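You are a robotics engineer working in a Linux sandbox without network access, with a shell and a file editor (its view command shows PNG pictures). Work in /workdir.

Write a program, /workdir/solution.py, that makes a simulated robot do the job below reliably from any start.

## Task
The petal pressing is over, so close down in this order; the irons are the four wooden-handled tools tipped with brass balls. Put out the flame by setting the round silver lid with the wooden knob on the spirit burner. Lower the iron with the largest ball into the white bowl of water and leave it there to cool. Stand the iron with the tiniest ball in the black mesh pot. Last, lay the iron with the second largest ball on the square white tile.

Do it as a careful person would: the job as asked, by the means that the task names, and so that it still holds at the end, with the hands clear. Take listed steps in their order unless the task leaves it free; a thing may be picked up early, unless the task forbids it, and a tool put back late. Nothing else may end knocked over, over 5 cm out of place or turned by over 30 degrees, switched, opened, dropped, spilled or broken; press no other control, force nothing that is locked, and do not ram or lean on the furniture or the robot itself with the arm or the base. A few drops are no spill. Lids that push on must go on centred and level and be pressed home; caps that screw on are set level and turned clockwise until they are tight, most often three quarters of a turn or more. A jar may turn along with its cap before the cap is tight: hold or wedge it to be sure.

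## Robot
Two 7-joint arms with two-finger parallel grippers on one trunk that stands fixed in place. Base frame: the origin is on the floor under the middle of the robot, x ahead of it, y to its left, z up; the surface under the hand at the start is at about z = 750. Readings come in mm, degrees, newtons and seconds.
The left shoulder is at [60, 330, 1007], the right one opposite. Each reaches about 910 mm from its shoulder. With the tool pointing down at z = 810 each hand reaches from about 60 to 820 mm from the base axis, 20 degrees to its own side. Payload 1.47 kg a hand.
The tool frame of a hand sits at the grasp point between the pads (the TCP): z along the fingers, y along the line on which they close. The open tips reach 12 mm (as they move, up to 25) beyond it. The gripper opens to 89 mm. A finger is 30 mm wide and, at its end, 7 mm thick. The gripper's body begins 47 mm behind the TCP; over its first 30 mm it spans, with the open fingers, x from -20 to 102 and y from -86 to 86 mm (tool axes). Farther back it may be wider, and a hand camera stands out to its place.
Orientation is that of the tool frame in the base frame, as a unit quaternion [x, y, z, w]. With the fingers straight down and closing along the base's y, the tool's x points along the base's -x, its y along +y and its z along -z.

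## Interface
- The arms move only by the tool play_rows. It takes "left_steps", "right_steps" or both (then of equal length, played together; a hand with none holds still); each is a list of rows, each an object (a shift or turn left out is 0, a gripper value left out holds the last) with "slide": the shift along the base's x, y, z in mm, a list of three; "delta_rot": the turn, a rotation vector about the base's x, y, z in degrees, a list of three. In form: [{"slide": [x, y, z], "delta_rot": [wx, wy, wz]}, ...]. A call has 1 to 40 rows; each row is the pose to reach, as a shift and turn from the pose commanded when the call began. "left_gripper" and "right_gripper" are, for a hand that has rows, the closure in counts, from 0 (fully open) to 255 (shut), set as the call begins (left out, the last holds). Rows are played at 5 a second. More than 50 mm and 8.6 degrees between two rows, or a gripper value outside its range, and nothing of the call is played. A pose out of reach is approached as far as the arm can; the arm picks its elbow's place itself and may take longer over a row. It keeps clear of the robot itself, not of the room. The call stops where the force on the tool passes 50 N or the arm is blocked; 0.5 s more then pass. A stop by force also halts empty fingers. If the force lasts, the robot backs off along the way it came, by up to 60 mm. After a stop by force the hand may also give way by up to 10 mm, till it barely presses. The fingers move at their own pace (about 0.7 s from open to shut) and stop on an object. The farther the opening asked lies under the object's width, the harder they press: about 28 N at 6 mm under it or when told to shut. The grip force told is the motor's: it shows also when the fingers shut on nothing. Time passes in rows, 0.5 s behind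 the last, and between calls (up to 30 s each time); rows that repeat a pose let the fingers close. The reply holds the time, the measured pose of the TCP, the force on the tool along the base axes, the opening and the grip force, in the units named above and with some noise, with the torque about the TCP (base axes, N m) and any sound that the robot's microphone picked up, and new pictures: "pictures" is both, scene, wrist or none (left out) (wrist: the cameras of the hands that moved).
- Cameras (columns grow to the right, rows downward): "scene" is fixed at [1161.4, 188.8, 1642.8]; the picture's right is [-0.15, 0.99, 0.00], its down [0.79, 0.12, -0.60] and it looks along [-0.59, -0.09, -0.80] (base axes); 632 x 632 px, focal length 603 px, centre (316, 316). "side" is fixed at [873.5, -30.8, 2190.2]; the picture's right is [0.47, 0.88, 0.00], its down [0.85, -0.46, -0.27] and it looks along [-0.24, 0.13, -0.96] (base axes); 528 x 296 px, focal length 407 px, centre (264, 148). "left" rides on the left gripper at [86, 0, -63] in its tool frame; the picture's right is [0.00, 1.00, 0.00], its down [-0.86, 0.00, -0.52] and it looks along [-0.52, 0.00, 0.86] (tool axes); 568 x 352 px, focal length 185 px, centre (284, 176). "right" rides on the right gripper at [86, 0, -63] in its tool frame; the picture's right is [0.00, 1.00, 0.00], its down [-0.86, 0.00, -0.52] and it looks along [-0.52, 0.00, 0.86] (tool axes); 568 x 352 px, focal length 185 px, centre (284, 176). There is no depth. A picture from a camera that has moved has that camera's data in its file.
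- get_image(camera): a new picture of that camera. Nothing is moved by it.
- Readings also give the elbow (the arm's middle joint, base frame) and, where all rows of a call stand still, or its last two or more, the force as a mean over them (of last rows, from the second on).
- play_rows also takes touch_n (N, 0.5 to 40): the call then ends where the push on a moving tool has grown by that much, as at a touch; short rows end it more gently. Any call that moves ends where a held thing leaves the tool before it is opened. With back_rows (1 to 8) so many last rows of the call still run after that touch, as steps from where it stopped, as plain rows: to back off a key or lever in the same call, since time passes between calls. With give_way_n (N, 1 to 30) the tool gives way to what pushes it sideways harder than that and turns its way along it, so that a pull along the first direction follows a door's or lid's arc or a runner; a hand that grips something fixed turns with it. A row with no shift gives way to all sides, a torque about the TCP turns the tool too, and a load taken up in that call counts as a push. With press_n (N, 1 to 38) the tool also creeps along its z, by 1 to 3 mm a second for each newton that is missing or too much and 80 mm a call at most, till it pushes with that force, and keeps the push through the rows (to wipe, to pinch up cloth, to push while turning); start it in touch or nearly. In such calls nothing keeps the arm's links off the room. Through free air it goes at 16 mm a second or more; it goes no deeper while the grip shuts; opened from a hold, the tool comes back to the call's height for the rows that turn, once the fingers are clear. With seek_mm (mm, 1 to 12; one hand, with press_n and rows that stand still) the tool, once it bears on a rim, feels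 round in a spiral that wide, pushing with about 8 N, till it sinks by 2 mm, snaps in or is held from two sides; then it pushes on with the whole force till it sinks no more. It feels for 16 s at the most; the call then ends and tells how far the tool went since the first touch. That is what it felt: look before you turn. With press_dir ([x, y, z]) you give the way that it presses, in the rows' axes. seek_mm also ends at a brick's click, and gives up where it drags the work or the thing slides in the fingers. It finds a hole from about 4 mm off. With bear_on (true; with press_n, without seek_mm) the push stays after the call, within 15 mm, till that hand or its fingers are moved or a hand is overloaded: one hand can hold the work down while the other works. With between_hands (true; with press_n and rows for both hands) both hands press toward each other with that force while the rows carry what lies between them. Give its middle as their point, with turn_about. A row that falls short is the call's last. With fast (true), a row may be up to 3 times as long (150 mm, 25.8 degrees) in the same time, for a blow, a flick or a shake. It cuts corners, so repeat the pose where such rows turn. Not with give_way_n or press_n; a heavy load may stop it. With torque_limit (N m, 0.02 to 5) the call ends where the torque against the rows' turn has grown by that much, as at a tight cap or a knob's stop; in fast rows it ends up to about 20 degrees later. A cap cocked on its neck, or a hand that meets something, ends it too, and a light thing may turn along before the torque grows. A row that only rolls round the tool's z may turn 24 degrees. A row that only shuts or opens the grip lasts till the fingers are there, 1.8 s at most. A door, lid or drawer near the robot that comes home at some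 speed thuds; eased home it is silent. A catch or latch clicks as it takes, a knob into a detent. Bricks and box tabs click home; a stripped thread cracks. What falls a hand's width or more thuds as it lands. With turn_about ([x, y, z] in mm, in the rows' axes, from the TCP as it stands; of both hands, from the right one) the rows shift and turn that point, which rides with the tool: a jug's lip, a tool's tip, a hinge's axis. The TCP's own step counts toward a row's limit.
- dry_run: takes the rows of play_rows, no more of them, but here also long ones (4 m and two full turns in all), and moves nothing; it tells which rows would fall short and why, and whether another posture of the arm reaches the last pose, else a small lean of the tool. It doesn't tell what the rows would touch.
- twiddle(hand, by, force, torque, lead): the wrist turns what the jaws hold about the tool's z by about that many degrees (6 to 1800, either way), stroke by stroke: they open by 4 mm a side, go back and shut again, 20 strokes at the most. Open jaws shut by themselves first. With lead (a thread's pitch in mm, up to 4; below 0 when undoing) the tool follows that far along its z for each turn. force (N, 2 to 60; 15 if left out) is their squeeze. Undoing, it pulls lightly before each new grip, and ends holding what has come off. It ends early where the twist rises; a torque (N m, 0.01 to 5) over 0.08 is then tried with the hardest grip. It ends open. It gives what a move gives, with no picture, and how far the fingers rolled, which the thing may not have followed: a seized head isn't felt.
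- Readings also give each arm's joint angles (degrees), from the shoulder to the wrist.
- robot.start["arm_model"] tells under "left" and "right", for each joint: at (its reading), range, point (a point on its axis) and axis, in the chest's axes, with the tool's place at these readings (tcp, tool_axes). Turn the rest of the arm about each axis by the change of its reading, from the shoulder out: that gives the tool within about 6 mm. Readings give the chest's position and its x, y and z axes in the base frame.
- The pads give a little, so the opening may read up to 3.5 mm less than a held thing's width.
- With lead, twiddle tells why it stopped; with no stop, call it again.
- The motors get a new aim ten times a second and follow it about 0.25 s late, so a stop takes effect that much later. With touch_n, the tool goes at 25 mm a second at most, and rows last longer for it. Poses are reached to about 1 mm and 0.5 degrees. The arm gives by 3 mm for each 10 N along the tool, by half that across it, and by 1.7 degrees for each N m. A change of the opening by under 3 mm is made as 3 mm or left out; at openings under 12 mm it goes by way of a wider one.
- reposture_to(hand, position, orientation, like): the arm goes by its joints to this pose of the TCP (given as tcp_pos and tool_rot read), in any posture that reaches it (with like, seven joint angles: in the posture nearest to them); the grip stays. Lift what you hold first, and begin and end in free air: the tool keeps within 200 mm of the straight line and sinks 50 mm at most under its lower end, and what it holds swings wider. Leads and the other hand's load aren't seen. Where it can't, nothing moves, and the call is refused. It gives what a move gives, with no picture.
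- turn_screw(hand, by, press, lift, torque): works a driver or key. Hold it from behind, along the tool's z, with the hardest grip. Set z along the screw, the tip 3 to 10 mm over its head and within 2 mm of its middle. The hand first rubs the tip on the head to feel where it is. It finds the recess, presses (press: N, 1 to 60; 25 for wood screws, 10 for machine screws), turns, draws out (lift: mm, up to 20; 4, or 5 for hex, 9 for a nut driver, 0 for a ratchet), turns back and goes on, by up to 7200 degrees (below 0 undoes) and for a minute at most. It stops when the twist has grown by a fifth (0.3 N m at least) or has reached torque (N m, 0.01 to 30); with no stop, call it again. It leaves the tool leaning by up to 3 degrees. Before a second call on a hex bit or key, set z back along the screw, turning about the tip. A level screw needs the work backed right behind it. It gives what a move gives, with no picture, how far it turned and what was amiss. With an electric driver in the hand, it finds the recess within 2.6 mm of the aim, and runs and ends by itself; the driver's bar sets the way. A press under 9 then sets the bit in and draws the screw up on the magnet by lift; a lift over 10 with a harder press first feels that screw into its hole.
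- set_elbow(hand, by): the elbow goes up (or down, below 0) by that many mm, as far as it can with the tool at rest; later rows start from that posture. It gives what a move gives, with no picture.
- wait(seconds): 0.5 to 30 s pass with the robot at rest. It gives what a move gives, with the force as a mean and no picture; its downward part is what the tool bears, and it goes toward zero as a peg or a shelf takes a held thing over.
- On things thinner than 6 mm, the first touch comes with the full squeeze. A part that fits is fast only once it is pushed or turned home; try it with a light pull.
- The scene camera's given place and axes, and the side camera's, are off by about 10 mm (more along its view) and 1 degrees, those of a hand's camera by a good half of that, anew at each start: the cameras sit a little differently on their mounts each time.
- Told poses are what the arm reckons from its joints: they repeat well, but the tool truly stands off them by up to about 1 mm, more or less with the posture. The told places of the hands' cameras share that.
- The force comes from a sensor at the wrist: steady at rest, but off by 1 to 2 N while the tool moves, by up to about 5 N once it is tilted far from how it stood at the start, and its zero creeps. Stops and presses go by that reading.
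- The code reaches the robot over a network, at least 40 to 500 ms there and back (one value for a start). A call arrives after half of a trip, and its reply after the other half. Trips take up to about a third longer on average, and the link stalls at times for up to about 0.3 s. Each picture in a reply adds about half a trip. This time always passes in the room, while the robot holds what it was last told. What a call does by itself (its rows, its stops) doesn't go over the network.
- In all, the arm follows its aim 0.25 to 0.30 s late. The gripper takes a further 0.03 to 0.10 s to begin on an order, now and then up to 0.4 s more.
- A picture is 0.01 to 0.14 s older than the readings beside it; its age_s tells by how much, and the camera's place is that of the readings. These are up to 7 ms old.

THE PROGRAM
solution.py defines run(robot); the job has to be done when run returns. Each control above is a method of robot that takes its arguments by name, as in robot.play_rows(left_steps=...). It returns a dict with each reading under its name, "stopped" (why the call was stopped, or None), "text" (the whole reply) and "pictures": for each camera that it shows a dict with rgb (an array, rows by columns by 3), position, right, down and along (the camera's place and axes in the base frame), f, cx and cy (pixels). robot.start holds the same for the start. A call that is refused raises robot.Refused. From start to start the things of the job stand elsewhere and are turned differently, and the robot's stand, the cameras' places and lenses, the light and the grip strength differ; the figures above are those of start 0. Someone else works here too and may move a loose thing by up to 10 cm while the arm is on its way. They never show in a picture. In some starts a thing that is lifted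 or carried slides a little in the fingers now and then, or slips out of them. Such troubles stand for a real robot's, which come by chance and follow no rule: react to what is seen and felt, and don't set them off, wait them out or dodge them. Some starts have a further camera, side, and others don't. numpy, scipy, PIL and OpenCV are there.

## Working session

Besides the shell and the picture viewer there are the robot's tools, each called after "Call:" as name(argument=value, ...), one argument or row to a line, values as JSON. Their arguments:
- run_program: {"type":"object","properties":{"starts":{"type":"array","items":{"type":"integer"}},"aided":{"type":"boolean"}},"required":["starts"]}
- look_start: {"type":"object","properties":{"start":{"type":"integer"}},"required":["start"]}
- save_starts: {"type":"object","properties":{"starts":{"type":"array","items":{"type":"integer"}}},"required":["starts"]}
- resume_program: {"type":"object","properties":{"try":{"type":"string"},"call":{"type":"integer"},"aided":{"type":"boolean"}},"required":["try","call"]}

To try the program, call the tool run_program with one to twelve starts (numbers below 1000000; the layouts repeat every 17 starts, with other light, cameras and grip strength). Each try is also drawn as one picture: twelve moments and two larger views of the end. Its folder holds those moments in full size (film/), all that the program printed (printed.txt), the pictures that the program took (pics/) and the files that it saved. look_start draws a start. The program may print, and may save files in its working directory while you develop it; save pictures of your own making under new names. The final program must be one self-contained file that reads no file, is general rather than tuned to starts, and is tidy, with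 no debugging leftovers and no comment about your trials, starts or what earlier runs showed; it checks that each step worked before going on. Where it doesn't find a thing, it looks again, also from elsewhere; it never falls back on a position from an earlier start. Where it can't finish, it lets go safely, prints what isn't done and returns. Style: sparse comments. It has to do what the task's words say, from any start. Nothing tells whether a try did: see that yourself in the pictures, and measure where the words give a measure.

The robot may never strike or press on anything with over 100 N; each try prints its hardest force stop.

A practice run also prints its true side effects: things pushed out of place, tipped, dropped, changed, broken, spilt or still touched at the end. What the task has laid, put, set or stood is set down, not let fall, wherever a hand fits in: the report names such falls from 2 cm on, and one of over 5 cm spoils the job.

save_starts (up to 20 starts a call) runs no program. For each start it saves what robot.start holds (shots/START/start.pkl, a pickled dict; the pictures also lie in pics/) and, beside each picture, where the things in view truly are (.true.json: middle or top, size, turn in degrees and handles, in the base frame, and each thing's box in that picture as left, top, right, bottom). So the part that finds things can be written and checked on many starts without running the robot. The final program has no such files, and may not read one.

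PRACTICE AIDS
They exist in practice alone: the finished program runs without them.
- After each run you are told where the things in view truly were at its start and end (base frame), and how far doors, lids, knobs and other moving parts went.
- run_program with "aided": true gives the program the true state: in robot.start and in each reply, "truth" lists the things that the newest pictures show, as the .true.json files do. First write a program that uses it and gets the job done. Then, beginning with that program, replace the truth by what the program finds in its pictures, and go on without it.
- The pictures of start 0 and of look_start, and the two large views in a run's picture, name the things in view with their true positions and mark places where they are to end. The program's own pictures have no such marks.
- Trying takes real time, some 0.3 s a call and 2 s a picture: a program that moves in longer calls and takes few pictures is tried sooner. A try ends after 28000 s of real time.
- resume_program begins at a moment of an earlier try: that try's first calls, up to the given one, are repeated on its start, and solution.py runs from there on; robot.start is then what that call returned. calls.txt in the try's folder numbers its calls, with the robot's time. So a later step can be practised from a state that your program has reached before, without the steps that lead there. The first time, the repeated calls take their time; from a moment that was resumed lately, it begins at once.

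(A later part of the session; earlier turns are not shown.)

View /workdir/v/end014.png

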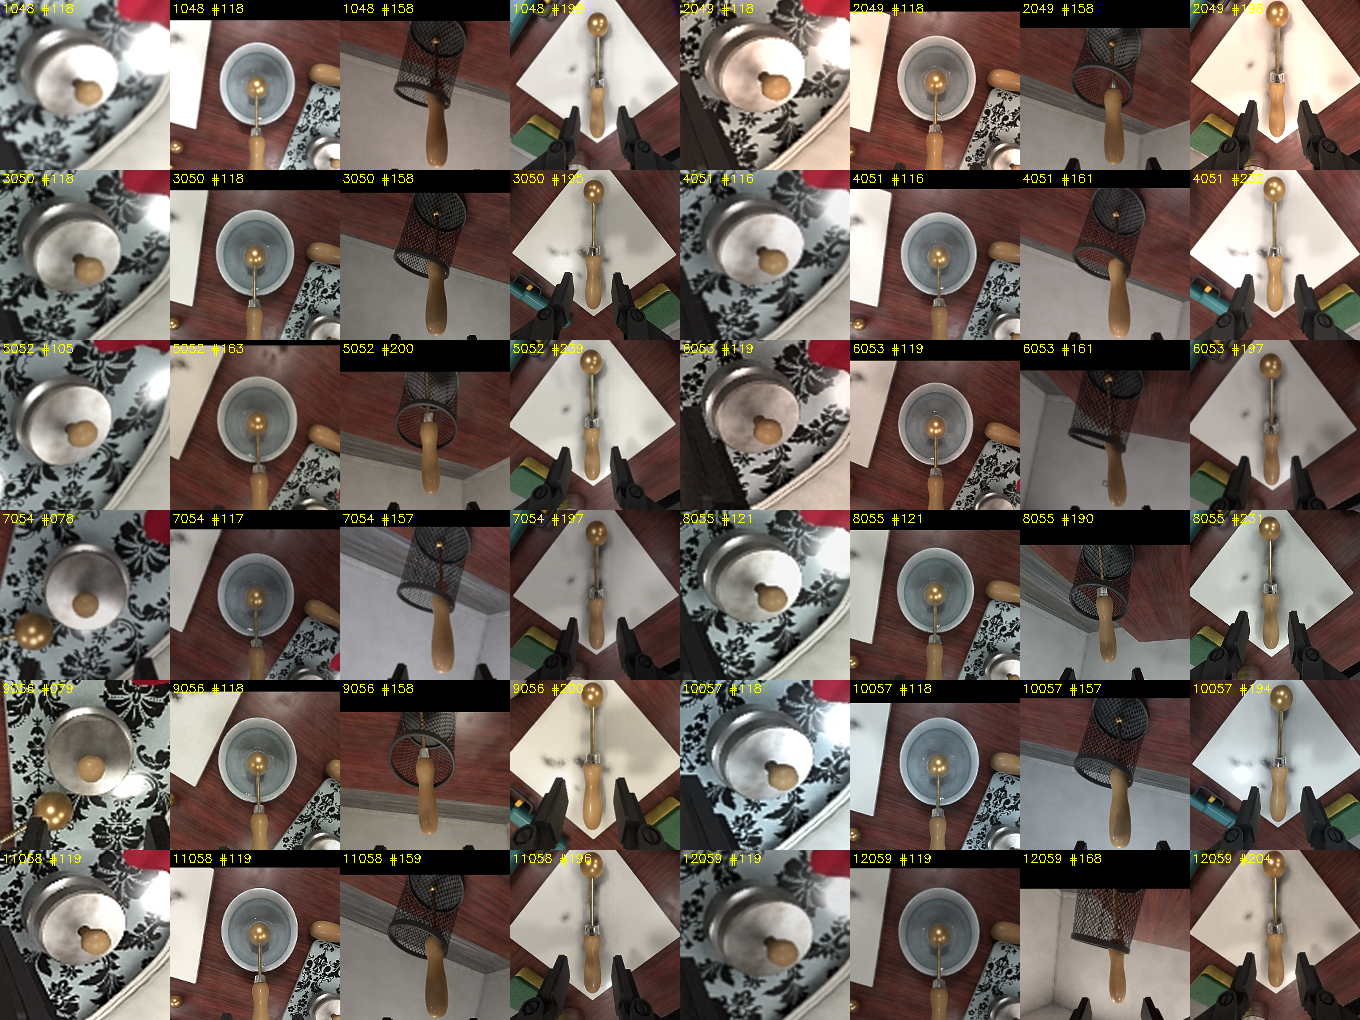

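Call:
run_program(
  starts=[170000,340002,510004,680013,850015,123457,234569,345671,456783,567895,678907,987659],
)

```text
start 170000: the program ran to its end; ended at 223 s after 199 calls; force stops 0; side effects: none; picture: runs/015_start170000/film.png
truly, at the start (base frame, mm): snuffer lid middle [370.0, 79.0, 769.0], turned 94.0 degrees; spirit burner middle [444.0, -136.0, 776.0], turned 114.0 degrees; large ball iron middle [321.0, -46.0, 770.0], turned 132.0 degrees; water bowl middle [523.0, 46.0, 778.0], turned 94.0 degrees; tiny ball iron middle [279.0, 255.0, 763.0], turned 94.0 degrees; pen pot middle [919.0, 210.0, 799.0], turned -167.0 degrees; medium ball iron middle [333.0, 250.0, 764.0], turned 95.0 degrees; ceramic tile top [482.0, 243.0, 758.0], turned 94.0 degrees; dial middle [362.0, 410.0, 798.0], turned to 0.0 degrees (shut 0.0, open 355.0); ceramic tile middle [482.0, 243.0, 754.0], turned 94.0 degrees; kitchen timer middle [362.0, 410.0, 767.0], turned 94.0 degrees; silk petal middle [525.0, -178.0, 757.0], its own corners [[546.0, -190.0, 758.0], [548.0, -165.0, 757.0], [507.0, -161.0, 757.0], [511.0, -208.0, 760.0]], 100% lying open; sponge middle [465.0, 408.0, 766.0]; glass board middle [426.0, -262.0, 753.0], turned 94.0 degrees; silk petal middle [529.0, -209.0, 756.0], its own corners [[549.0, -224.0, 756.0], [548.0, -190.0, 756.0], [516.0, -192.0, 757.0], [505.0, -227.0, 757.0]], 100% lying open; silk petal middle [392.0, -360.0, 798.0], its own corners [[415.0, -378.0, 797.0], [412.0, -335.0, 799.0], [376.0, -326.0, 801.0], [376.0, -391.0, 797.0]], 100% lying open
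truly, at the end (base frame, mm): snuffer lid middle [443.0, -136.0, 801.0], turned 95.0 degrees; spirit burner middle [445.0, -136.0, 776.0], turned 114.0 degrees; large ball iron middle [459.0, 10.0, 822.0], turned -150.0 degrees; water bowl middle [523.0, 46.0, 778.0], turned 95.0 degrees; tiny ball iron middle [902.0, 224.0, 843.0], turned 152.0 degrees; pen pot middle [919.0, 210.0, 799.0], turned -167.0 degrees; medium ball iron middle [484.0, 242.0, 772.0], turned 139.0 degrees; ceramic tile top [482.0, 243.0, 758.0], turned 94.0 degrees; dial middle [362.0, 410.0, 798.0], turned to 0.0 degrees (shut 0.0, open 355.0); silk petal middle [392.0, -360.0, 798.0], its own corners [[415.0, -378.0, 797.0], [412.0, -335.0, 799.0], [376.0, -326.0, 801.0], [376.0, -391.0, 797.0]], 100% lying open; kitchen timer middle [362.0, 410.0, 767.0], turned 94.0 degrees; sponge middle [465.0, 408.0, 766.0]; pressing cushion middle [375.0, -334.0, 775.0]; cupped petal middle [423.0, -549.0, 762.0], its own corners [[450.0, -564.0, 765.0], [440.0, -518.0, 764.0], [400.0, -540.0, 762.0], [401.0, -561.0, 772.0]], 96% lying open; cupped petal middle [445.0, -552.0, 757.0], its own corners [[462.0, -569.0, 762.0], [455.0, -518.0, 766.0], [425.0, -538.0, 756.0], [425.0, -575.0, 759.0]], 100% lying open; cupped petal middle [436.0, -567.0, 758.0], its own corners [[446.0, -584.0, 770.0], [456.0, -548.0, 758.0], [419.0, -555.0, 756.0], [430.0, -590.0, 766.0]], 99% lying open
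truly, parts that move: dial turns from 0 (shut) to 355 (open) degrees: 0 at the start, 0 to 0 on the way, 0 at the end; lighter trigger slides from 0 (shut) to 8 (open) mm: -0 at the start, -0 to -0 on the way, -0 at the end
tiniest iron into the pot: the tiny iron slipped out of the fingers
Done.

start 340002: the program ran to its end; ended at 275 s after 212 calls; force stops 0; side effects: none; picture: runs/015_start340002/film.png
truly, at the start (base frame, mm): snuffer lid middle [355.0, 32.0, 769.0], turned 93.0 degrees; spirit burner middle [424.0, -186.0, 776.0], turned 113.0 degrees; large ball iron middle [303.0, -92.0, 770.0], turned 131.0 degrees; water bowl middle [508.0, -5.0, 778.0], turned 93.0 degrees; tiny ball iron middle [270.0, 210.0, 763.0], turned 92.0 degrees; pen pot middle [717.0, 169.0, 799.0], turned 20.0 degrees; medium ball iron middle [323.0, 204.0, 764.0], turned 94.0 degrees; ceramic tile top [472.0, 193.0, 758.0], turned 93.0 degrees; dial middle [357.0, 363.0, 798.0], turned to 0.0 degrees (shut 0.0, open 355.0); silk petal middle [504.0, -229.0, 757.0], its own corners [[525.0, -242.0, 758.0], [527.0, -216.0, 757.0], [486.0, -212.0, 757.0], [489.0, -258.0, 760.0]], 100% lying open; silk petal middle [507.0, -261.0, 756.0], its own corners [[527.0, -275.0, 756.0], [527.0, -242.0, 756.0], [495.0, -243.0, 757.0], [482.0, -278.0, 757.0]], 100% lying open; glass board middle [403.0, -311.0, 753.0], turned 93.0 degrees; small ball iron middle [565.0, -183.0, 763.0], turned 98.0 degrees; kitchen timer middle [357.0, 363.0, 767.0], turned 93.0 degrees; silk petal middle [533.0, -270.0, 759.0], its own corners [[550.0, -288.0, 757.0], [553.0, -251.0, 757.0], [509.0, -260.0, 761.0], [519.0, -288.0, 757.0]], 100% lying open; silk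 petal middle [535.0, -274.0, 756.0], its own corners [[554.0, -294.0, 756.0], [554.0, -251.0, 756.0], [513.0, -255.0, 757.0], [516.0, -292.0, 756.0]], 100% lying open
truly, at the end (base frame, mm): snuffer lid middle [423.0, -186.0, 801.0], turned 93.0 degrees; spirit burner middle [424.0, -185.0, 776.0], turned 113.0 degrees; large ball iron middle [444.0, -42.0, 822.0], turned -150.0 degrees; water bowl middle [507.0, -5.0, 778.0], turned 93.0 degrees; tiny ball iron middle [725.0, 190.0, 843.0], turned 80.0 degrees; pen pot middle [717.0, 170.0, 799.0], turned 20.0 degrees; medium ball iron middle [473.0, 194.0, 772.0], turned 139.0 degrees; ceramic tile top [472.0, 193.0, 758.0], turned 93.0 degrees; silk petal middle [366.0, -408.0, 798.0], its own corners [[389.0, -426.0, 797.0], [386.0, -384.0, 799.0], [351.0, -373.0, 801.0], [349.0, -438.0, 797.0]], 100% lying open; dial middle [357.0, 363.0, 798.0], turned to 0.0 degrees (shut 0.0, open 355.0); pressing cushion middle [350.0, -382.0, 775.0]; kitchen timer middle [357.0, 363.0, 767.0], turned 93.0 degrees; sponge middle [459.0, 358.0, 766.0]; cupped petal middle [392.0, -598.0, 762.0], its own corners [[418.0, -613.0, 765.0], [409.0, -566.0, 764.0], [369.0, -587.0, 762.0], [369.0, -609.0, 772.0]], 96% lying open; silk petal middle [471.0, -359.0, 757.0], its own corners [[490.0, -378.0, 758.0], [483.0, -336.0, 758.0], [452.0, -338.0, 758.0], [452.0, -388.0, 756.0]], 100% lying open; cupped petal middle [410.0, -610.0, 757.0], its own corners [[426.0, -629.0, 766.0], [433.0, -575.0, 768.0], [392.0, -594.0, 754.0], [392.0, -626.0, 761.0]], 100% lying open
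truly, parts that move: dial turns from 0 (shut) to 355 (open) degrees: 0 at the start, 0 to 0 on the way, 0 at the end; lighter trigger slides from 0 (shut) to 8 (open) mm: -0 at the start, -0 to -0 on the way, -0 at the end
largest iron into the bowl: the large iron slipped out of the fingers
Done.

start 510004: the program ran to its end; ended at 226 s after 198 calls; force stops 0; side effects: none; picture: runs/015_start510004/film.png
truly, at the start (base frame, mm): snuffer lid middle [371.0, 4.0, 769.0], turned 96.0 degrees; spirit burner middle [451.0, -210.0, 776.0], turned 116.0 degrees; large ball iron middle [326.0, -123.0, 770.0], turned 134.0 degrees; water bowl middle [491.0, -13.0, 778.0], turned 93.0 degrees; tiny ball iron middle [276.0, 177.0, 763.0], turned 95.0 degrees; pen pot middle [800.0, 191.0, 799.0], turned 76.0 degrees; medium ball iron middle [330.0, 173.0, 764.0], turned 97.0 degrees; ceramic tile top [480.0, 171.0, 758.0], turned 96.0 degrees; dial middle [355.0, 334.0, 798.0], turned to 0.0 degrees (shut 0.0, open 355.0); sponge middle [458.0, 334.0, 766.0]; ceramic tile middle [480.0, 171.0, 754.0], turned 96.0 degrees; kitchen timer middle [355.0, 334.0, 767.0], turned 96.0 degrees; long lighter middle [624.0, 133.0, 760.0], turned 96.0 degrees; lighter trigger middle [613.0, 146.0, 760.0], slid to -0.0 (shut 0.0, open 8.0); silk petal middle [533.0, -250.0, 757.0], its own corners [[555.0, -261.0, 758.0], [556.0, -236.0, 757.0], [514.0, -233.0, 757.0], [520.0, -279.0, 760.0]], 100% lying open; glass board middle [437.0, -337.0, 753.0], turned 96.0 degrees
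truly, at the end (base frame, mm): snuffer lid middle [452.0, -210.0, 801.0], turned 96.0 degrees; spirit burner middle [451.0, -210.0, 776.0], turned 116.0 degrees; large ball iron middle [439.0, -66.0, 822.0], turned -135.0 degrees; water bowl middle [491.0, -13.0, 778.0], turned 93.0 degrees; tiny ball iron middle [797.0, 213.0, 843.0], turned 96.0 degrees; pen pot middle [800.0, 191.0, 799.0], turned 76.0 degrees; medium ball iron middle [482.0, 169.0, 772.0], turned 141.0 degrees; ceramic tile top [480.0, 171.0, 758.0], turned 96.0 degrees; silk petal middle [405.0, -435.0, 798.0], its own corners [[429.0, -453.0, 797.0], [424.0, -410.0, 799.0], [388.0, -401.0, 801.0], [390.0, -466.0, 797.0]], 100% lying open; pressing cushion middle [388.0, -410.0, 775.0]; dial middle [355.0, 334.0, 798.0], turned to 0.0 degrees (shut 0.0, open 355.0); kitchen timer middle [355.0, 334.0, 767.0], turned 96.0 degrees; sponge middle [458.0, 334.0, 766.0]; glass board middle [437.0, -337.0, 753.0], turned 96.0 degrees; silk petal middle [508.0, -381.0, 757.0], its own corners [[527.0, -399.0, 758.0], [518.0, -358.0, 758.0], [487.0, -360.0, 758.0], [490.0, -411.0, 756.0]], 100% lying open; cupped petal middle [441.0, -623.0, 762.0], its own corners [[468.0, -637.0, 765.0], [457.0, -591.0, 764.0], [417.0, -614.0, 762.0], [419.0, -635.0, 772.0]], 96% lying open
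truly, parts that move: dial turns from 0 (shut) to 355 (open) degrees: 0 at the start, 0 to 0 on the way, 0 at the end; lighter trigger slides from 0 (shut) to 8 (open) mm: -0 at the start, -0 to -0 on the way, -0 at the end
largest iron into the bowl: the large iron slipped out of the fingers
Done.

start 680013: the program ran to its end; ended at 265 s after 198 calls; force stops 0; side effects: none; picture: runs/015_start680013/film.png
truly, at the start (base frame, mm): snuffer lid middle [313.0, 79.0, 769.0], turned 90.0 degrees; spirit burner middle [369.0, -142.0, 776.0], turned 110.0 degrees; large ball iron middle [254.0, -41.0, 770.0], turned 127.0 degrees; water bowl middle [462.0, 34.0, 778.0], turned 90.0 degrees; tiny ball iron middle [237.0, 261.0, 763.0], turned 89.0 degrees; pen pot middle [758.0, -9.0, 799.0], turned 25.0 degrees; medium ball iron middle [290.0, 252.0, 764.0], turned 91.0 degrees; ceramic tile top [438.0, 234.0, 758.0], turned 90.0 degrees; silk petal middle [447.0, -190.0, 757.0], its own corners [[467.0, -204.0, 758.0], [470.0, -178.0, 757.0], [430.0, -171.0, 757.0], [430.0, -218.0, 760.0]], 100% lying open; small ball iron middle [511.0, -146.0, 763.0], turned 95.0 degrees; silk petal middle [449.0, -221.0, 756.0], its own corners [[467.0, -237.0, 756.0], [469.0, -203.0, 756.0], [437.0, -203.0, 757.0], [422.0, -237.0, 757.0]], 100% lying open; silk petal middle [474.0, -232.0, 759.0], its own corners [[490.0, -251.0, 757.0], [495.0, -214.0, 757.0], [450.0, -221.0, 761.0], [458.0, -250.0, 757.0]], 100% lying open; silk petal middle [476.0, -236.0, 756.0], its own corners [[493.0, -257.0, 756.0], [496.0, -214.0, 756.0], [455.0, -216.0, 757.0], [455.0, -253.0, 756.0]], 100% lying open; glass board middle [341.0, -266.0, 753.0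], turned 90.0 degrees; silk petal middle [434.0, -301.0, 758.0], its own corners [[450.0, -322.0, 758.0], [449.0, -279.0, 759.0], [403.0, -291.0, 757.0], [416.0, -323.0, 757.0]], 100% lying open; silk petal middle [431.0, -313.0, 757.0], its own corners [[447.0, -335.0, 757.0], [450.0, -296.0, 757.0], [406.0, -289.0, 756.0], [416.0, -331.0, 756.0]], 100% lying open
truly, at the end (base frame, mm): snuffer lid middle [370.0, -142.0, 801.0], turned 93.0 degrees; spirit burner middle [370.0, -142.0, 776.0], turned 110.0 degrees; large ball iron middle [398.0, -3.0, 822.0], turned -150.0 degrees; water bowl middle [462.0, 34.0, 778.0], turned 90.0 degrees; tiny ball iron middle [773.0, -4.0, 834.0], turned 29.0 degrees; pen pot middle [758.0, -9.0, 799.0], turned 25.0 degrees; medium ball iron middle [440.0, 233.0, 772.0], turned 135.0 degrees; ceramic tile top [438.0, 234.0, 758.0], turned 90.0 degrees; dial middle [332.0, 409.0, 798.0], turned to 0.0 degrees (shut 0.0, open 355.0); silk petal middle [300.0, -361.0, 798.0], its own corners [[321.0, -381.0, 797.0], [321.0, -338.0, 799.0], [286.0, -325.0, 801.0], [281.0, -390.0, 797.0]], 100% lying open; kitchen timer middle [332.0, 409.0, 767.0], turned 90.0 degrees; sponge middle [434.0, 399.0, 766.0]; cupped petal middle [315.0, -551.0, 762.0], its own corners [[341.0, -568.0, 765.0], [334.0, -521.0, 764.0], [292.0, -540.0, 762.0], [292.0, -561.0, 772.0]], 96% lying open; cupped petal middle [337.0, -556.0, 757.0], its own corners [[352.0, -574.0, 762.0], [349.0, -523.0, 766.0], [317.0, -541.0, 756.0], [314.0, -578.0, 759.0]], 100% lying open; cupped petal middle [333.0, -565.0, 757.0], its own corners [[348.0, -585.0, 766.0], [357.0, -532.0, 768.0], [316.0, -548.0, 754.0], [313.0, -580.0, 761.0]], 100% lying open; cupped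 petal middle [331.0, -572.0, 759.0], its own corners [[338.0, -600.0, 771.0], [347.0, -542.0, 760.0], [314.0, -557.0, 754.0], [319.0, -591.0, 765.0]], 100% lying open
truly, parts that move: lighter trigger slides from 0 (shut) to 8 (open) mm: -0 at the start, -0 to -0 on the way, -0 at the end; dial turns from 0 (shut) to 355 (open) degrees: 0 at the start, 0 to 0 on the way, 0 at the end
Done.

start 850015: the program ran to its end; ended at 303 s after 207 calls; force stops 0; side effects: none; picture: runs/015_start850015/film.png
truly, at the start (base frame, mm): snuffer lid middle [372.0, -19.0, 769.0], turned 93.0 degrees; spirit burner middle [440.0, -237.0, 776.0], turned 113.0 degrees; large ball iron middle [319.0, -143.0, 770.0], turned 130.0 degrees; water bowl middle [524.0, -57.0, 778.0], turned 93.0 degrees; tiny ball iron middle [288.0, 159.0, 763.0], turned 92.0 degrees; pen pot middle [850.0, -21.0, 799.0], turned 129.0 degrees; medium ball iron middle [341.0, 153.0, 764.0], turned 93.0 degrees; ceramic tile top [490.0, 141.0, 758.0], turned 93.0 degrees; dial middle [376.0, 311.0, 798.0], turned to 0.0 degrees (shut 0.0, open 355.0); ceramic tile middle [490.0, 141.0, 754.0], turned 93.0 degrees; kitchen timer middle [376.0, 311.0, 767.0], turned 93.0 degrees; sponge middle [478.0, 306.0, 766.0]; lighter trigger middle [622.0, 109.0, 760.0], slid to -0.0 (shut 0.0, open 8.0); long lighter middle [632.0, 95.0, 760.0], turned 93.0 degrees; glass board middle [417.0, -362.0, 753.0], turned 93.0 degrees; silk petal middle [380.0, -459.0, 798.0], its own corners [[403.0, -478.0, 797.0], [401.0, -435.0, 799.0], [365.0, -424.0, 801.0], [363.0, -489.0, 797.0]], 100% lying open
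truly, at the end (base frame, mm): snuffer lid middle [438.0, -238.0, 801.0], turned 94.0 degrees; spirit burner middle [440.0, -237.0, 776.0], turned 113.0 degrees; large ball iron middle [460.0, -94.0, 822.0], turned -150.0 degrees; water bowl middle [524.0, -58.0, 778.0], turned 93.0 degrees; tiny ball iron middle [848.0, 2.0, 844.0], turned 97.0 degrees; pen pot middle [850.0, -21.0, 799.0], turned 129.0 degrees; medium ball iron middle [493.0, 140.0, 772.0], turned 138.0 degrees; ceramic tile top [490.0, 141.0, 758.0], turned 93.0 degrees; silk petal middle [380.0, -459.0, 798.0], its own corners [[403.0, -478.0, 797.0], [401.0, -435.0, 799.0], [365.0, -424.0, 801.0], [363.0, -489.0, 797.0]], 100% lying open; pressing cushion middle [364.0, -433.0, 775.0]; dial middle [376.0, 311.0, 798.0], turned to 0.0 degrees (shut 0.0, open 355.0); silk petal middle [486.0, -411.0, 757.0], its own corners [[504.0, -430.0, 758.0], [497.0, -388.0, 758.0], [466.0, -389.0, 758.0], [466.0, -440.0, 756.0]], 100% lying open; glass board middle [417.0, -362.0, 753.0], turned 93.0 degrees; kitchen timer middle [376.0, 311.0, 767.0], turned 93.0 degrees; silk petal middle [510.0, -406.0, 757.0], its own corners [[527.0, -426.0, 757.0], [527.0, -387.0, 757.0], [483.0, -383.0, 756.0], [495.0, -423.0, 756.0]], 100% lying open; silk petal middle [512.0, -393.0, 758.0], its own corners [[529.0, -414.0, 758.0], [525.0, -370.0, 759.0], [481.0, -385.0, 757.0], [495.0, -416.0, 757.0]], 100% lying open
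truly, parts that move: dial turns from 0 (shut) to 355 (open) degrees: 0 at the start, 0 to 0 on the way, 0 at the end; lighter trigger slides from 0 (shut) to 8 (open) mm: -0 at the start, -0 to -0 on the way, -0 at the end
Done.

start 123457: the program ran to its end; ended at 320 s after 194 calls; force stops 0; side effects: none; picture: runs/015_start123457/film.png
truly, at the start (base frame, mm): snuffer lid middle [345.0, 41.0, 769.0], turned 90.0 degrees; spirit burner middle [401.0, -180.0, 776.0], turned 110.0 degrees; large ball iron middle [286.0, -79.0, 770.0], turned 127.0 degrees; water bowl middle [495.0, -5.0, 778.0], turned 90.0 degrees; tiny ball iron middle [269.0, 223.0, 763.0], turned 89.0 degrees; pen pot middle [737.0, 119.0, 799.0], turned 30.0 degrees; medium ball iron middle [322.0, 214.0, 764.0], turned 91.0 degrees; ceramic tile top [471.0, 195.0, 758.0], turned 90.0 degrees; dial middle [365.0, 371.0, 798.0], turned to 0.0 degrees (shut 0.0, open 355.0); silk petal middle [478.0, -228.0, 757.0], its own corners [[498.0, -242.0, 758.0], [502.0, -217.0, 757.0], [461.0, -209.0, 757.0], [462.0, -256.0, 760.0]], 100% lying open; small ball iron middle [542.0, -185.0, 763.0], turned 95.0 degrees; kitchen timer middle [365.0, 371.0, 767.0], turned 90.0 degrees; silk petal middle [480.0, -260.0, 756.0], its own corners [[498.0, -275.0, 756.0], [500.0, -242.0, 756.0], [468.0, -242.0, 757.0], [454.0, -275.0, 757.0]], 100% lying open; sponge middle [467.0, 360.0, 766.0]; ceramic tile middle [471.0, 195.0, 754.0], turned 90.0 degrees; silk petal middle [505.0, -270.0, 759.0], its own corners [[521.0, -290.0, 757.0], [527.0, -252.0, 757.0], [482.0, -259.0, 761.0], [490.0, -288.0, 757.0]], 100% lying open
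truly, at the end (base frame, mm): snuffer lid middle [401.0, -181.0, 801.0], turned 90.0 degrees; spirit burner middle [402.0, -180.0, 776.0], turned 110.0 degrees; large ball iron middle [430.0, -41.0, 822.0], turned -151.0 degrees; water bowl middle [494.0, -5.0, 778.0], turned 90.0 degrees; tiny ball iron middle [750.0, 137.0, 843.0], turned 56.0 degrees; pen pot middle [737.0, 119.0, 799.0], turned 30.0 degrees; medium ball iron middle [471.0, 195.0, 773.0], turned 135.0 degrees; ceramic tile top [471.0, 195.0, 758.0], turned 90.0 degrees; silk petal middle [331.0, -399.0, 798.0], its own corners [[353.0, -419.0, 797.0], [353.0, -376.0, 799.0], [317.0, -363.0, 801.0], [312.0, -428.0, 797.0]], 100% lying open; dial middle [365.0, 371.0, 798.0], turned to 0.0 degrees (shut 0.0, open 355.0); pressing cushion middle [316.0, -371.0, 775.0]; kitchen timer middle [365.0, 371.0, 767.0], turned 90.0 degrees; cupped petal middle [346.0, -590.0, 762.0], its own corners [[372.0, -606.0, 765.0], [365.0, -559.0, 764.0], [323.0, -578.0, 762.0], [323.0, -599.0, 772.0]], 96% lying open; sponge middle [467.0, 360.0, 766.0]; silk petal middle [438.0, -356.0, 757.0], its own corners [[456.0, -376.0, 758.0], [451.0, -334.0, 758.0], [420.0, -333.0, 758.0], [418.0, -384.0, 756.0]], 100% lying open; cupped petal middle [368.0, -595.0, 757.0], its own corners [[383.0, -613.0, 762.0], [380.0, -561.0, 766.0], [348.0, -579.0, 756.0], [345.0, -616.0, 759.0]], 100% lying open
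truly, parts that move: dial turns from 0 (shut) to 355 (open) degrees: 0 at the start, 0 to 0 on the way, 0 at the end; lighter trigger slides from 0 (shut) to 8 (open) mm: -0 at the start, -0 to -0 on the way, -0 at the end
Done.

start 234569: the program ran to its end; ended at 211 s after 183 calls; force stops 0; side effects: none; picture: runs/015_start234569/film.png
truly, at the start (base frame, mm): snuffer lid middle [345.0, 41.0, 769.0], turned 90.0 degrees; spirit burner middle [401.0, -180.0, 776.0], turned 110.0 degrees; large ball iron middle [286.0, -79.0, 770.0], turned 127.0 degrees; water bowl middle [495.0, -5.0, 778.0], turned 90.0 degrees; tiny ball iron middle [269.0, 223.0, 763.0], turned 89.0 degrees; pen pot middle [737.0, 119.0, 799.0], turned 30.0 degrees; medium ball iron middle [322.0, 214.0, 764.0], turned 91.0 degrees; ceramic tile top [471.0, 195.0, 758.0], turned 90.0 degrees; dial middle [365.0, 371.0, 798.0], turned to 0.0 degrees (shut 0.0, open 355.0); silk petal middle [478.0, -228.0, 757.0], its own corners [[498.0, -242.0, 758.0], [502.0, -217.0, 757.0], [461.0, -209.0, 757.0], [462.0, -256.0, 760.0]], 100% lying open; small ball iron middle [542.0, -185.0, 763.0], turned 95.0 degrees; ceramic tile middle [471.0, 195.0, 754.0], turned 90.0 degrees; silk petal middle [480.0, -260.0, 756.0], its own corners [[498.0, -275.0, 756.0], [500.0, -242.0, 756.0], [468.0, -242.0, 757.0], [454.0, -275.0, 757.0]], 100% lying open; kitchen timer middle [365.0, 371.0, 767.0], turned 90.0 degrees; silk petal middle [505.0, -270.0, 759.0], its own corners [[521.0, -290.0, 757.0], [527.0, -252.0, 757.0], [482.0, -259.0, 761.0], [490.0, -288.0, 757.0]], 100% lying open; glass board middle [373.0, -304.0, 753.0], turned 90.0 degrees
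truly, at the end (base frame, mm): snuffer lid middle [398.0, -180.0, 801.0], turned 91.0 degrees; spirit burner middle [401.0, -180.0, 776.0], turned 110.0 degrees; large ball iron middle [430.0, -41.0, 822.0], turned -150.0 degrees; water bowl middle [494.0, -5.0, 778.0], turned 90.0 degrees; tiny ball iron middle [751.0, 127.0, 834.0], turned 31.0 degrees; pen pot middle [737.0, 119.0, 799.0], turned 30.0 degrees; medium ball iron middle [471.0, 195.0, 772.0], turned 135.0 degrees; ceramic tile top [471.0, 195.0, 758.0], turned 90.0 degrees; silk petal middle [331.0, -399.0, 798.0], its own corners [[353.0, -419.0, 797.0], [353.0, -376.0, 799.0], [317.0, -363.0, 801.0], [312.0, -428.0, 797.0]], 100% lying open; dial middle [365.0, 371.0, 798.0], turned to 0.0 degrees (shut 0.0, open 355.0); pressing cushion middle [316.0, -371.0, 775.0]; kitchen timer middle [365.0, 371.0, 767.0], turned 90.0 degrees; cupped petal middle [346.0, -590.0, 762.0], its own corners [[372.0, -606.0, 765.0], [365.0, -559.0, 764.0], [323.0, -578.0, 762.0], [323.0, -599.0, 772.0]], 96% lying open; sponge middle [467.0, 360.0, 766.0]; silk petal middle [438.0, -356.0, 757.0], its own corners [[456.0, -376.0, 758.0], [451.0, -334.0, 758.0], [420.0, -333.0, 758.0], [418.0, -384.0, 756.0]], 100% lying open; cupped petal middle [368.0, -595.0, 757.0], its own corners [[383.0, -613.0, 762.0], [380.0, -561.0, 766.0], [348.0, -579.0, 756.0], [345.0, -616.0, 759.0]], 100% lying open
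truly, parts that move: dial turns from 0 (shut) to 355 (open) degrees: 0 at the start, 0 to 0 on the way, 0 at the end; lighter trigger slides from 0 (shut) to 8 (open) mm: -0 at the start, -0 to -0 on the way, -0 at the end
Done.

start 345671: the program ran to its end; ended at 236 s after 192 calls; force stops 0; side effects: none; picture: runs/015_start345671/film.png
truly, at the start (base frame, mm): snuffer lid middle [409.0, -58.0, 769.0], turned 88.0 degrees; spirit burner middle [457.0, -281.0, 776.0], turned 108.0 degrees; large ball iron middle [345.0, -176.0, 770.0], turned 125.0 degrees; water bowl middle [557.0, -109.0, 778.0], turned 88.0 degrees; tiny ball iron middle [340.0, 127.0, 763.0], turned 87.0 degrees; pen pot middle [878.0, -39.0, 799.0], turned -166.0 degrees; medium ball iron middle [393.0, 116.0, 764.0], turned 88.0 degrees; ceramic tile top [540.0, 92.0, 758.0], turned 88.0 degrees; dial middle [441.0, 271.0, 798.0], turned to 0.0 degrees (shut 0.0, open 355.0); ceramic tile middle [540.0, 92.0, 754.0], turned 88.0 degrees; kitchen timer middle [441.0, 271.0, 767.0], turned 88.0 degrees; sponge middle [542.0, 257.0, 766.0]; lighter trigger middle [669.0, 48.0, 760.0], slid to -0.0 (shut 0.0, open 8.0)
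truly, at the end (base frame, mm): snuffer lid middle [457.0, -281.0, 801.0], turned 88.0 degrees; spirit burner middle [457.0, -280.0, 776.0], turned 108.0 degrees; large ball iron middle [485.0, -127.0, 822.0], turned -166.0 degrees; water bowl middle [557.0, -109.0, 778.0], turned 88.0 degrees; tiny ball iron middle [862.0, -23.0, 843.0], turned 145.0 degrees; pen pot middle [878.0, -39.0, 799.0], turned -166.0 degrees; medium ball iron middle [539.0, 91.0, 772.0], turned 42.0 degrees; ceramic tile top [540.0, 92.0, 758.0], turned 88.0 degrees; silk petal middle [379.0, -497.0, 798.0], its own corners [[400.0, -517.0, 797.0], [401.0, -474.0, 799.0], [366.0, -460.0, 801.0], [359.0, -525.0, 797.0]], 100% lying open; pressing cushion middle [365.0, -469.0, 775.0]; glass board middle [424.0, -404.0, 753.0], turned 88.0 degrees; silk petal middle [488.0, -458.0, 757.0], its own corners [[505.0, -478.0, 758.0], [501.0, -436.0, 758.0], [471.0, -435.0, 758.0], [466.0, -485.0, 756.0]], 100% lying open; dial middle [441.0, 271.0, 798.0], turned to 0.0 degrees (shut 0.0, open 355.0); silk petal middle [512.0, -455.0, 757.0], its own corners [[527.0, -477.0, 757.0], [531.0, -438.0, 757.0], [488.0, -430.0, 756.0], [496.0, -471.0, 756.0]], 100% lying open; silk petal middle [515.0, -442.0, 758.0], its own corners [[531.0, -464.0, 758.0], [531.0, -421.0, 759.0], [485.0, -432.0, 757.0], [497.0, -463.0, 757.0]], 100% lying open; silk petal middle [538.0, -449.0, 756.0], its own corners [[552.0, -473.0, 757.0], [557.0, -431.0, 757.0], [506.0, -433.0, 756.0], [520.0, -469.0, 756.0]], 100% lying open
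truly, parts that move: dial turns from 0 (shut) to 355 (open) degrees: 0 at the start, 0 to 0 on the way, 0 at the end; lighter trigger slides from 0 (shut) to 8 (open) mm: -0 at the start, -0 to -0 on the way, -0 at the end
Done.

start 456783: the program ran to its end; ended at 289 s after 302 calls; force stops 0; side effects: none; picture: runs/015_start456783/film.png
truly, at the start (base frame, mm): snuffer lid middle [409.0, -58.0, 769.0], turned 88.0 degrees; spirit burner middle [457.0, -281.0, 776.0], turned 108.0 degrees; large ball iron middle [345.0, -176.0, 770.0], turned 125.0 degrees; water bowl middle [557.0, -109.0, 778.0], turned 88.0 degrees; tiny ball iron middle [340.0, 127.0, 763.0], turned 87.0 degrees; pen pot middle [878.0, -39.0, 799.0], turned -166.0 degrees; medium ball iron middle [393.0, 116.0, 764.0], turned 88.0 degrees; ceramic tile top [540.0, 92.0, 758.0], turned 88.0 degrees; dial middle [441.0, 271.0, 798.0], turned to 0.0 degrees (shut 0.0, open 355.0); kitchen timer middle [441.0, 271.0, 767.0], turned 88.0 degrees; ceramic tile middle [540.0, 92.0, 754.0], turned 88.0 degrees; silk petal middle [532.0, -332.0, 757.0], its own corners [[552.0, -346.0, 758.0], [556.0, -321.0, 757.0], [516.0, -312.0, 757.0], [515.0, -359.0, 760.0]], 100% lying open; sponge middle [542.0, 257.0, 766.0]; glass board middle [424.0, -404.0, 753.0], turned 88.0 degrees; silk petal middle [533.0, -363.0, 756.0], its own corners [[551.0, -380.0, 756.0], [554.0, -346.0, 756.0], [522.0, -345.0, 757.0], [506.0, -378.0, 757.0]], 100% lying open; silk petal middle [379.0, -497.0, 798.0], its own corners [[400.0, -517.0, 797.0], [401.0, -474.0, 799.0], [366.0, -460.0, 801.0], [359.0, -525.0, 797.0]], 100% lying open
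truly, at the end (base frame, mm): snuffer lid middle [456.0, -280.0, 801.0], turned 87.0 degrees; spirit burner middle [457.0, -281.0, 776.0], turned 108.0 degrees; large ball iron middle [486.0, -129.0, 822.0], turned -165.0 degrees; water bowl middle [557.0, -109.0, 778.0], turned 88.0 degrees; tiny ball iron middle [874.0, -17.0, 842.0], turned 98.0 degrees; pen pot middle [878.0, -39.0, 799.0], turned -166.0 degrees; medium ball iron middle [541.0, 93.0, 773.0], turned 43.0 degrees; ceramic tile top [540.0, 92.0, 758.0], turned 88.0 degrees; silk petal middle [379.0, -497.0, 798.0], its own corners [[400.0, -517.0, 797.0], [401.0, -474.0, 799.0], [366.0, -460.0, 801.0], [359.0, -525.0, 797.0]], 100% lying open; pressing cushion middle [365.0, -469.0, 775.0]; glass board middle [424.0, -404.0, 753.0], turned 88.0 degrees; silk petal middle [488.0, -458.0, 757.0], its own corners [[505.0, -478.0, 758.0], [501.0, -436.0, 758.0], [471.0, -435.0, 758.0], [466.0, -485.0, 756.0]], 100% lying open; dial middle [441.0, 271.0, 798.0], turned to 0.0 degrees (shut 0.0, open 355.0); silk petal middle [512.0, -455.0, 757.0], its own corners [[527.0, -477.0, 757.0], [531.0, -438.0, 757.0], [488.0, -430.0, 756.0], [496.0, -471.0, 756.0]], 100% lying open; silk petal middle [515.0, -442.0, 758.0], its own corners [[531.0, -464.0, 758.0], [531.0, -421.0, 759.0], [485.0, -432.0, 757.0], [497.0, -463.0, 757.0]], 100% lying open; silk petal middle [538.0, -449.0, 756.0], its own corners [[552.0, -473.0, 757.0], [557.0, -431.0, 757.0], [506.0, -433.0, 756.0], [520.0, -469.0, 756.0]], 100% lying open
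truly, parts that move: dial turns from 0 (shut) to 355 (open) degrees: 0 at the start, 0 to 0 on the way, 0 at the end; lighter trigger slides from 0 (shut) to 8 (open) mm: -0 at the start, -0 to -0 on the way, -0 at the end
tiniest iron into the pot: the tiny iron slipped out of the fingers
second largest iron onto the tile: no grip on the medium iron
Done.

start 567895: the program ran to its end; ended at 268 s after 185 calls; force stops 0; side effects: none; picture: runs/015_start567895/film.png
truly, at the start (base frame, mm): snuffer lid middle [409.0, -58.0, 769.0], turned 88.0 degrees; spirit burner middle [457.0, -281.0, 776.0], turned 108.0 degrees; large ball iron middle [345.0, -176.0, 770.0], turned 125.0 degrees; water bowl middle [557.0, -109.0, 778.0], turned 88.0 degrees; tiny ball iron middle [340.0, 127.0, 763.0], turned 87.0 degrees; pen pot middle [878.0, -39.0, 799.0], turned -166.0 degrees; medium ball iron middle [393.0, 116.0, 764.0], turned 88.0 degrees; ceramic tile top [540.0, 92.0, 758.0], turned 88.0 degrees; dial middle [441.0, 271.0, 798.0], turned to 0.0 degrees (shut 0.0, open 355.0); kitchen timer middle [441.0, 271.0, 767.0], turned 88.0 degrees; ceramic tile middle [540.0, 92.0, 754.0], turned 88.0 degrees; sponge middle [542.0, 257.0, 766.0]; silk petal middle [532.0, -332.0, 757.0], its own corners [[552.0, -346.0, 758.0], [556.0, -321.0, 757.0], [516.0, -312.0, 757.0], [515.0, -359.0, 760.0]], 100% lying open; glass board middle [424.0, -404.0, 753.0], turned 88.0 degrees
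truly, at the end (base frame, mm): snuffer lid middle [456.0, -281.0, 801.0], turned 96.0 degrees; spirit burner middle [456.0, -280.0, 776.0], turned 107.0 degrees; large ball iron middle [485.0, -127.0, 821.0], turned -165.0 degrees; water bowl middle [557.0, -109.0, 778.0], turned 88.0 degrees; tiny ball iron middle [872.0, -25.0, 835.0], turned 124.0 degrees; pen pot middle [878.0, -39.0, 799.0], turned -166.0 degrees; medium ball iron middle [542.0, 92.0, 772.0], turned 133.0 degrees; ceramic tile top [540.0, 92.0, 758.0], turned 88.0 degrees; silk petal middle [379.0, -497.0, 798.0], its own corners [[400.0, -517.0, 797.0], [401.0, -474.0, 799.0], [366.0, -460.0, 801.0], [359.0, -525.0, 797.0]], 100% lying open; pressing cushion middle [365.0, -469.0, 775.0]; glass board middle [424.0, -404.0, 753.0], turned 88.0 degrees; silk petal middle [488.0, -458.0, 757.0], its own corners [[505.0, -478.0, 758.0], [501.0, -436.0, 758.0], [471.0, -435.0, 758.0], [466.0, -485.0, 756.0]], 100% lying open; dial middle [441.0, 271.0, 798.0], turned to 0.0 degrees (shut 0.0, open 355.0); silk petal middle [512.0, -455.0, 757.0], its own corners [[527.0, -477.0, 757.0], [531.0, -438.0, 757.0], [488.0, -430.0, 756.0], [496.0, -471.0, 756.0]], 100% lying open; silk petal middle [515.0, -442.0, 758.0], its own corners [[531.0, -464.0, 758.0], [531.0, -421.0, 759.0], [485.0, -432.0, 757.0], [497.0, -463.0, 757.0]], 100% lying open; silk petal middle [538.0, -449.0, 756.0], its own corners [[552.0, -473.0, 757.0], [557.0, -431.0, 757.0], [506.0, -433.0, 756.0], [520.0, -469.0, 756.0]], 100% lying open
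truly, parts that move: dial turns from 0 (shut) to 355 (open) degrees: 0 at the start, 0 to 0 on the way, 0 at the end; lighter trigger slides from 0 (shut) to 8 (open) mm: -0 at the start, -0 to -0 on the way, -0 at the end
Done.

start 678907: the program ran to its end; ended at 284 s after 218 calls; force stops 0; side effects: ball iron small was pushed out of place; picture: runs/015_start678907/film.png
truly, at the start (base frame, mm): snuffer lid middle [377.0, 25.0, 769.0], turned 85.0 degrees; spirit burner middle [415.0, -200.0, 776.0], turned 105.0 degrees; large ball iron middle [308.0, -90.0, 770.0], turned 123.0 degrees; water bowl middle [494.0, -10.0, 778.0], turned -85.0 degrees; tiny ball iron middle [316.0, 213.0, 763.0], turned 84.0 degrees; pen pot middle [754.0, -8.0, 799.0], turned 129.0 degrees; medium ball iron middle [369.0, 200.0, 764.0], turned 86.0 degrees; ceramic tile top [515.0, 169.0, 758.0], turned 85.0 degrees; dial middle [424.0, 352.0, 798.0], turned to 0.0 degrees (shut 0.0, open 355.0); kitchen timer middle [424.0, 352.0, 767.0], turned 85.0 degrees; sponge middle [524.0, 334.0, 766.0]; ceramic tile middle [515.0, 169.0, 754.0], turned 85.0 degrees; lighter trigger middle [642.0, 120.0, 760.0], slid to -0.0 (shut 0.0, open 8.0); long lighter middle [649.0, 104.0, 760.0], turned 85.0 degrees; silk petal middle [488.0, -254.0, 757.0], its own corners [[507.0, -270.0, 758.0], [513.0, -244.0, 757.0], [473.0, -234.0, 757.0], [469.0, -281.0, 760.0]], 100% lying open
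truly, at the end (base frame, mm): snuffer lid middle [415.0, -199.0, 801.0], turned 84.0 degrees; spirit burner middle [416.0, -200.0, 776.0], turned 105.0 degrees; large ball iron middle [430.0, -44.0, 822.0], turned -151.0 degrees; water bowl middle [494.0, -10.0, 778.0], turned -85.0 degrees; tiny ball iron middle [771.0, -7.0, 834.0], turned 14.0 degrees; pen pot middle [755.0, -8.0, 799.0], turned 129.0 degrees; medium ball iron middle [352.0, 270.0, 765.0], turned 75.0 degrees; ceramic tile top [515.0, 169.0, 758.0], turned 85.0 degrees; silk petal middle [327.0, -412.0, 798.0], its own corners [[347.0, -434.0, 797.0], [350.0, -391.0, 799.0], [316.0, -375.0, 801.0], [306.0, -439.0, 797.0]], 100% lying open; dial middle [424.0, 353.0, 798.0], turned to 0.0 degrees (shut 0.0, open 355.0); pressing cushion middle [314.0, -384.0, 775.0]; kitchen timer middle [424.0, 353.0, 767.0], turned 83.0 degrees; silk petal middle [438.0, -378.0, 757.0], its own corners [[454.0, -399.0, 758.0], [452.0, -357.0, 758.0], [422.0, -354.0, 758.0], [415.0, -405.0, 756.0]], 100% lying open; silk petal middle [462.0, -376.0, 757.0], its own corners [[477.0, -399.0, 757.0], [482.0, -360.0, 757.0], [439.0, -350.0, 756.0], [445.0, -392.0, 756.0]], 100% lying open; cupped petal middle [327.0, -603.0, 762.0], its own corners [[351.0, -622.0, 765.0], [348.0, -575.0, 764.0], [305.0, -590.0, 762.0], [302.0, -611.0, 772.0]], 96% lying open; silk petal middle [466.0, -364.0, 758.0], its own corners [[480.0, -386.0, 758.0], [482.0, -343.0, 759.0], [436.0, -352.0, 757.0], [447.0, -384.0, 757.0]], 100% lying open
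truly, parts that move: dial turns from 0 (shut) to 355 (open) degrees: 0 at the start, 0 to 0 on the way, 0 at the end; lighter trigger slides from 0 (shut) to 8 (open) mm: -0 at the start, -0 to -0 on the way, -0 at the end
Done.

start 987659: the program ran to its end; ended at 236 s after 208 calls; force stops 0; side effects: none; picture: runs/015_start987659/film.png
truly, at the start (base frame, mm): snuffer lid middle [409.0, -58.0, 769.0], turned 88.0 degrees; spirit burner middle [457.0, -281.0, 776.0], turned 108.0 degrees; large ball iron middle [345.0, -176.0, 770.0], turned 125.0 degrees; water bowl middle [557.0, -109.0, 778.0], turned 88.0 degrees; tiny ball iron middle [340.0, 127.0, 763.0], turned 87.0 degrees; pen pot middle [878.0, -39.0, 799.0], turned -166.0 degrees; medium ball iron middle [393.0, 116.0, 764.0], turned 88.0 degrees; ceramic tile top [540.0, 92.0, 758.0], turned 88.0 degrees; dial middle [441.0, 271.0, 798.0], turned to 0.0 degrees (shut 0.0, open 355.0); kitchen timer middle [441.0, 271.0, 767.0], turned 88.0 degrees; ceramic tile middle [540.0, 92.0, 754.0], turned 88.0 degrees; sponge middle [542.0, 257.0, 766.0]; glass board middle [424.0, -404.0, 753.0], turned 88.0 degrees; silk petal middle [532.0, -332.0, 757.0], its own corners [[552.0, -347.0, 758.0], [556.0, -321.0, 757.0], [516.0, -313.0, 757.0], [515.0, -359.0, 760.0]], 100% lying open; pressing cushion middle [365.0, -469.0, 775.0]; silk petal middle [378.0, -497.0, 798.0], its own corners [[399.0, -517.0, 797.0], [401.0, -474.0, 799.0], [366.0, -460.0, 801.0], [358.0, -525.0, 797.0]], 100% lying open
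truly, at the end (base frame, mm): snuffer lid middle [457.0, -281.0, 801.0], turned 88.0 degrees; spirit burner middle [457.0, -281.0, 776.0], turned 107.0 degrees; large ball iron middle [485.0, -126.0, 822.0], turned -167.0 degrees; water bowl middle [556.0, -109.0, 778.0], turned 88.0 degrees; tiny ball iron middle [872.0, -17.0, 843.0], turned 101.0 degrees; pen pot middle [878.0, -39.0, 799.0], turned -166.0 degrees; medium ball iron middle [539.0, 90.0, 772.0], turned 43.0 degrees; ceramic tile top [540.0, 92.0, 758.0], turned 88.0 degrees; silk petal middle [378.0, -497.0, 798.0], its own corners [[399.0, -517.0, 797.0], [401.0, -474.0, 799.0], [366.0, -460.0, 801.0], [358.0, -525.0, 797.0]], 100% lying open; pressing cushion middle [365.0, -469.0, 775.0]; glass board middle [424.0, -404.0, 753.0], turned 88.0 degrees; silk petal middle [487.0, -458.0, 757.0], its own corners [[504.0, -478.0, 758.0], [501.0, -437.0, 758.0], [470.0, -435.0, 758.0], [466.0, -485.0, 756.0]], 100% lying open; dial middle [441.0, 271.0, 798.0], turned to 0.0 degrees (shut 0.0, open 355.0); silk petal middle [512.0, -455.0, 757.0], its own corners [[527.0, -477.0, 757.0], [531.0, -438.0, 757.0], [487.0, -430.0, 756.0], [496.0, -471.0, 756.0]], 100% lying open; silk petal middle [515.0, -443.0, 758.0], its own corners [[531.0, -464.0, 758.0], [531.0, -421.0, 759.0], [485.0, -432.0, 757.0], [497.0, -464.0, 757.0]], 100% lying open; silk petal middle [538.0, -449.0, 756.0], its own corners [[552.0, -473.0, 757.0], [556.0, -431.0, 757.0], [506.0, -433.0, 756.0], [519.0, -469.0, 756.0]], 100% lying open
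truly, parts that move: dial turns from 0 (shut) to 355 (open) degrees: 0 at the start, 0 to 0 on the way, 0 at the end; lighter trigger slides from 0 (shut) to 8 (open) mm: -0 at the start, -0 to -0 on the way, -0 at the end
tiniest iron into the pot: the tiny iron slipped out of the fingers
Done.
```

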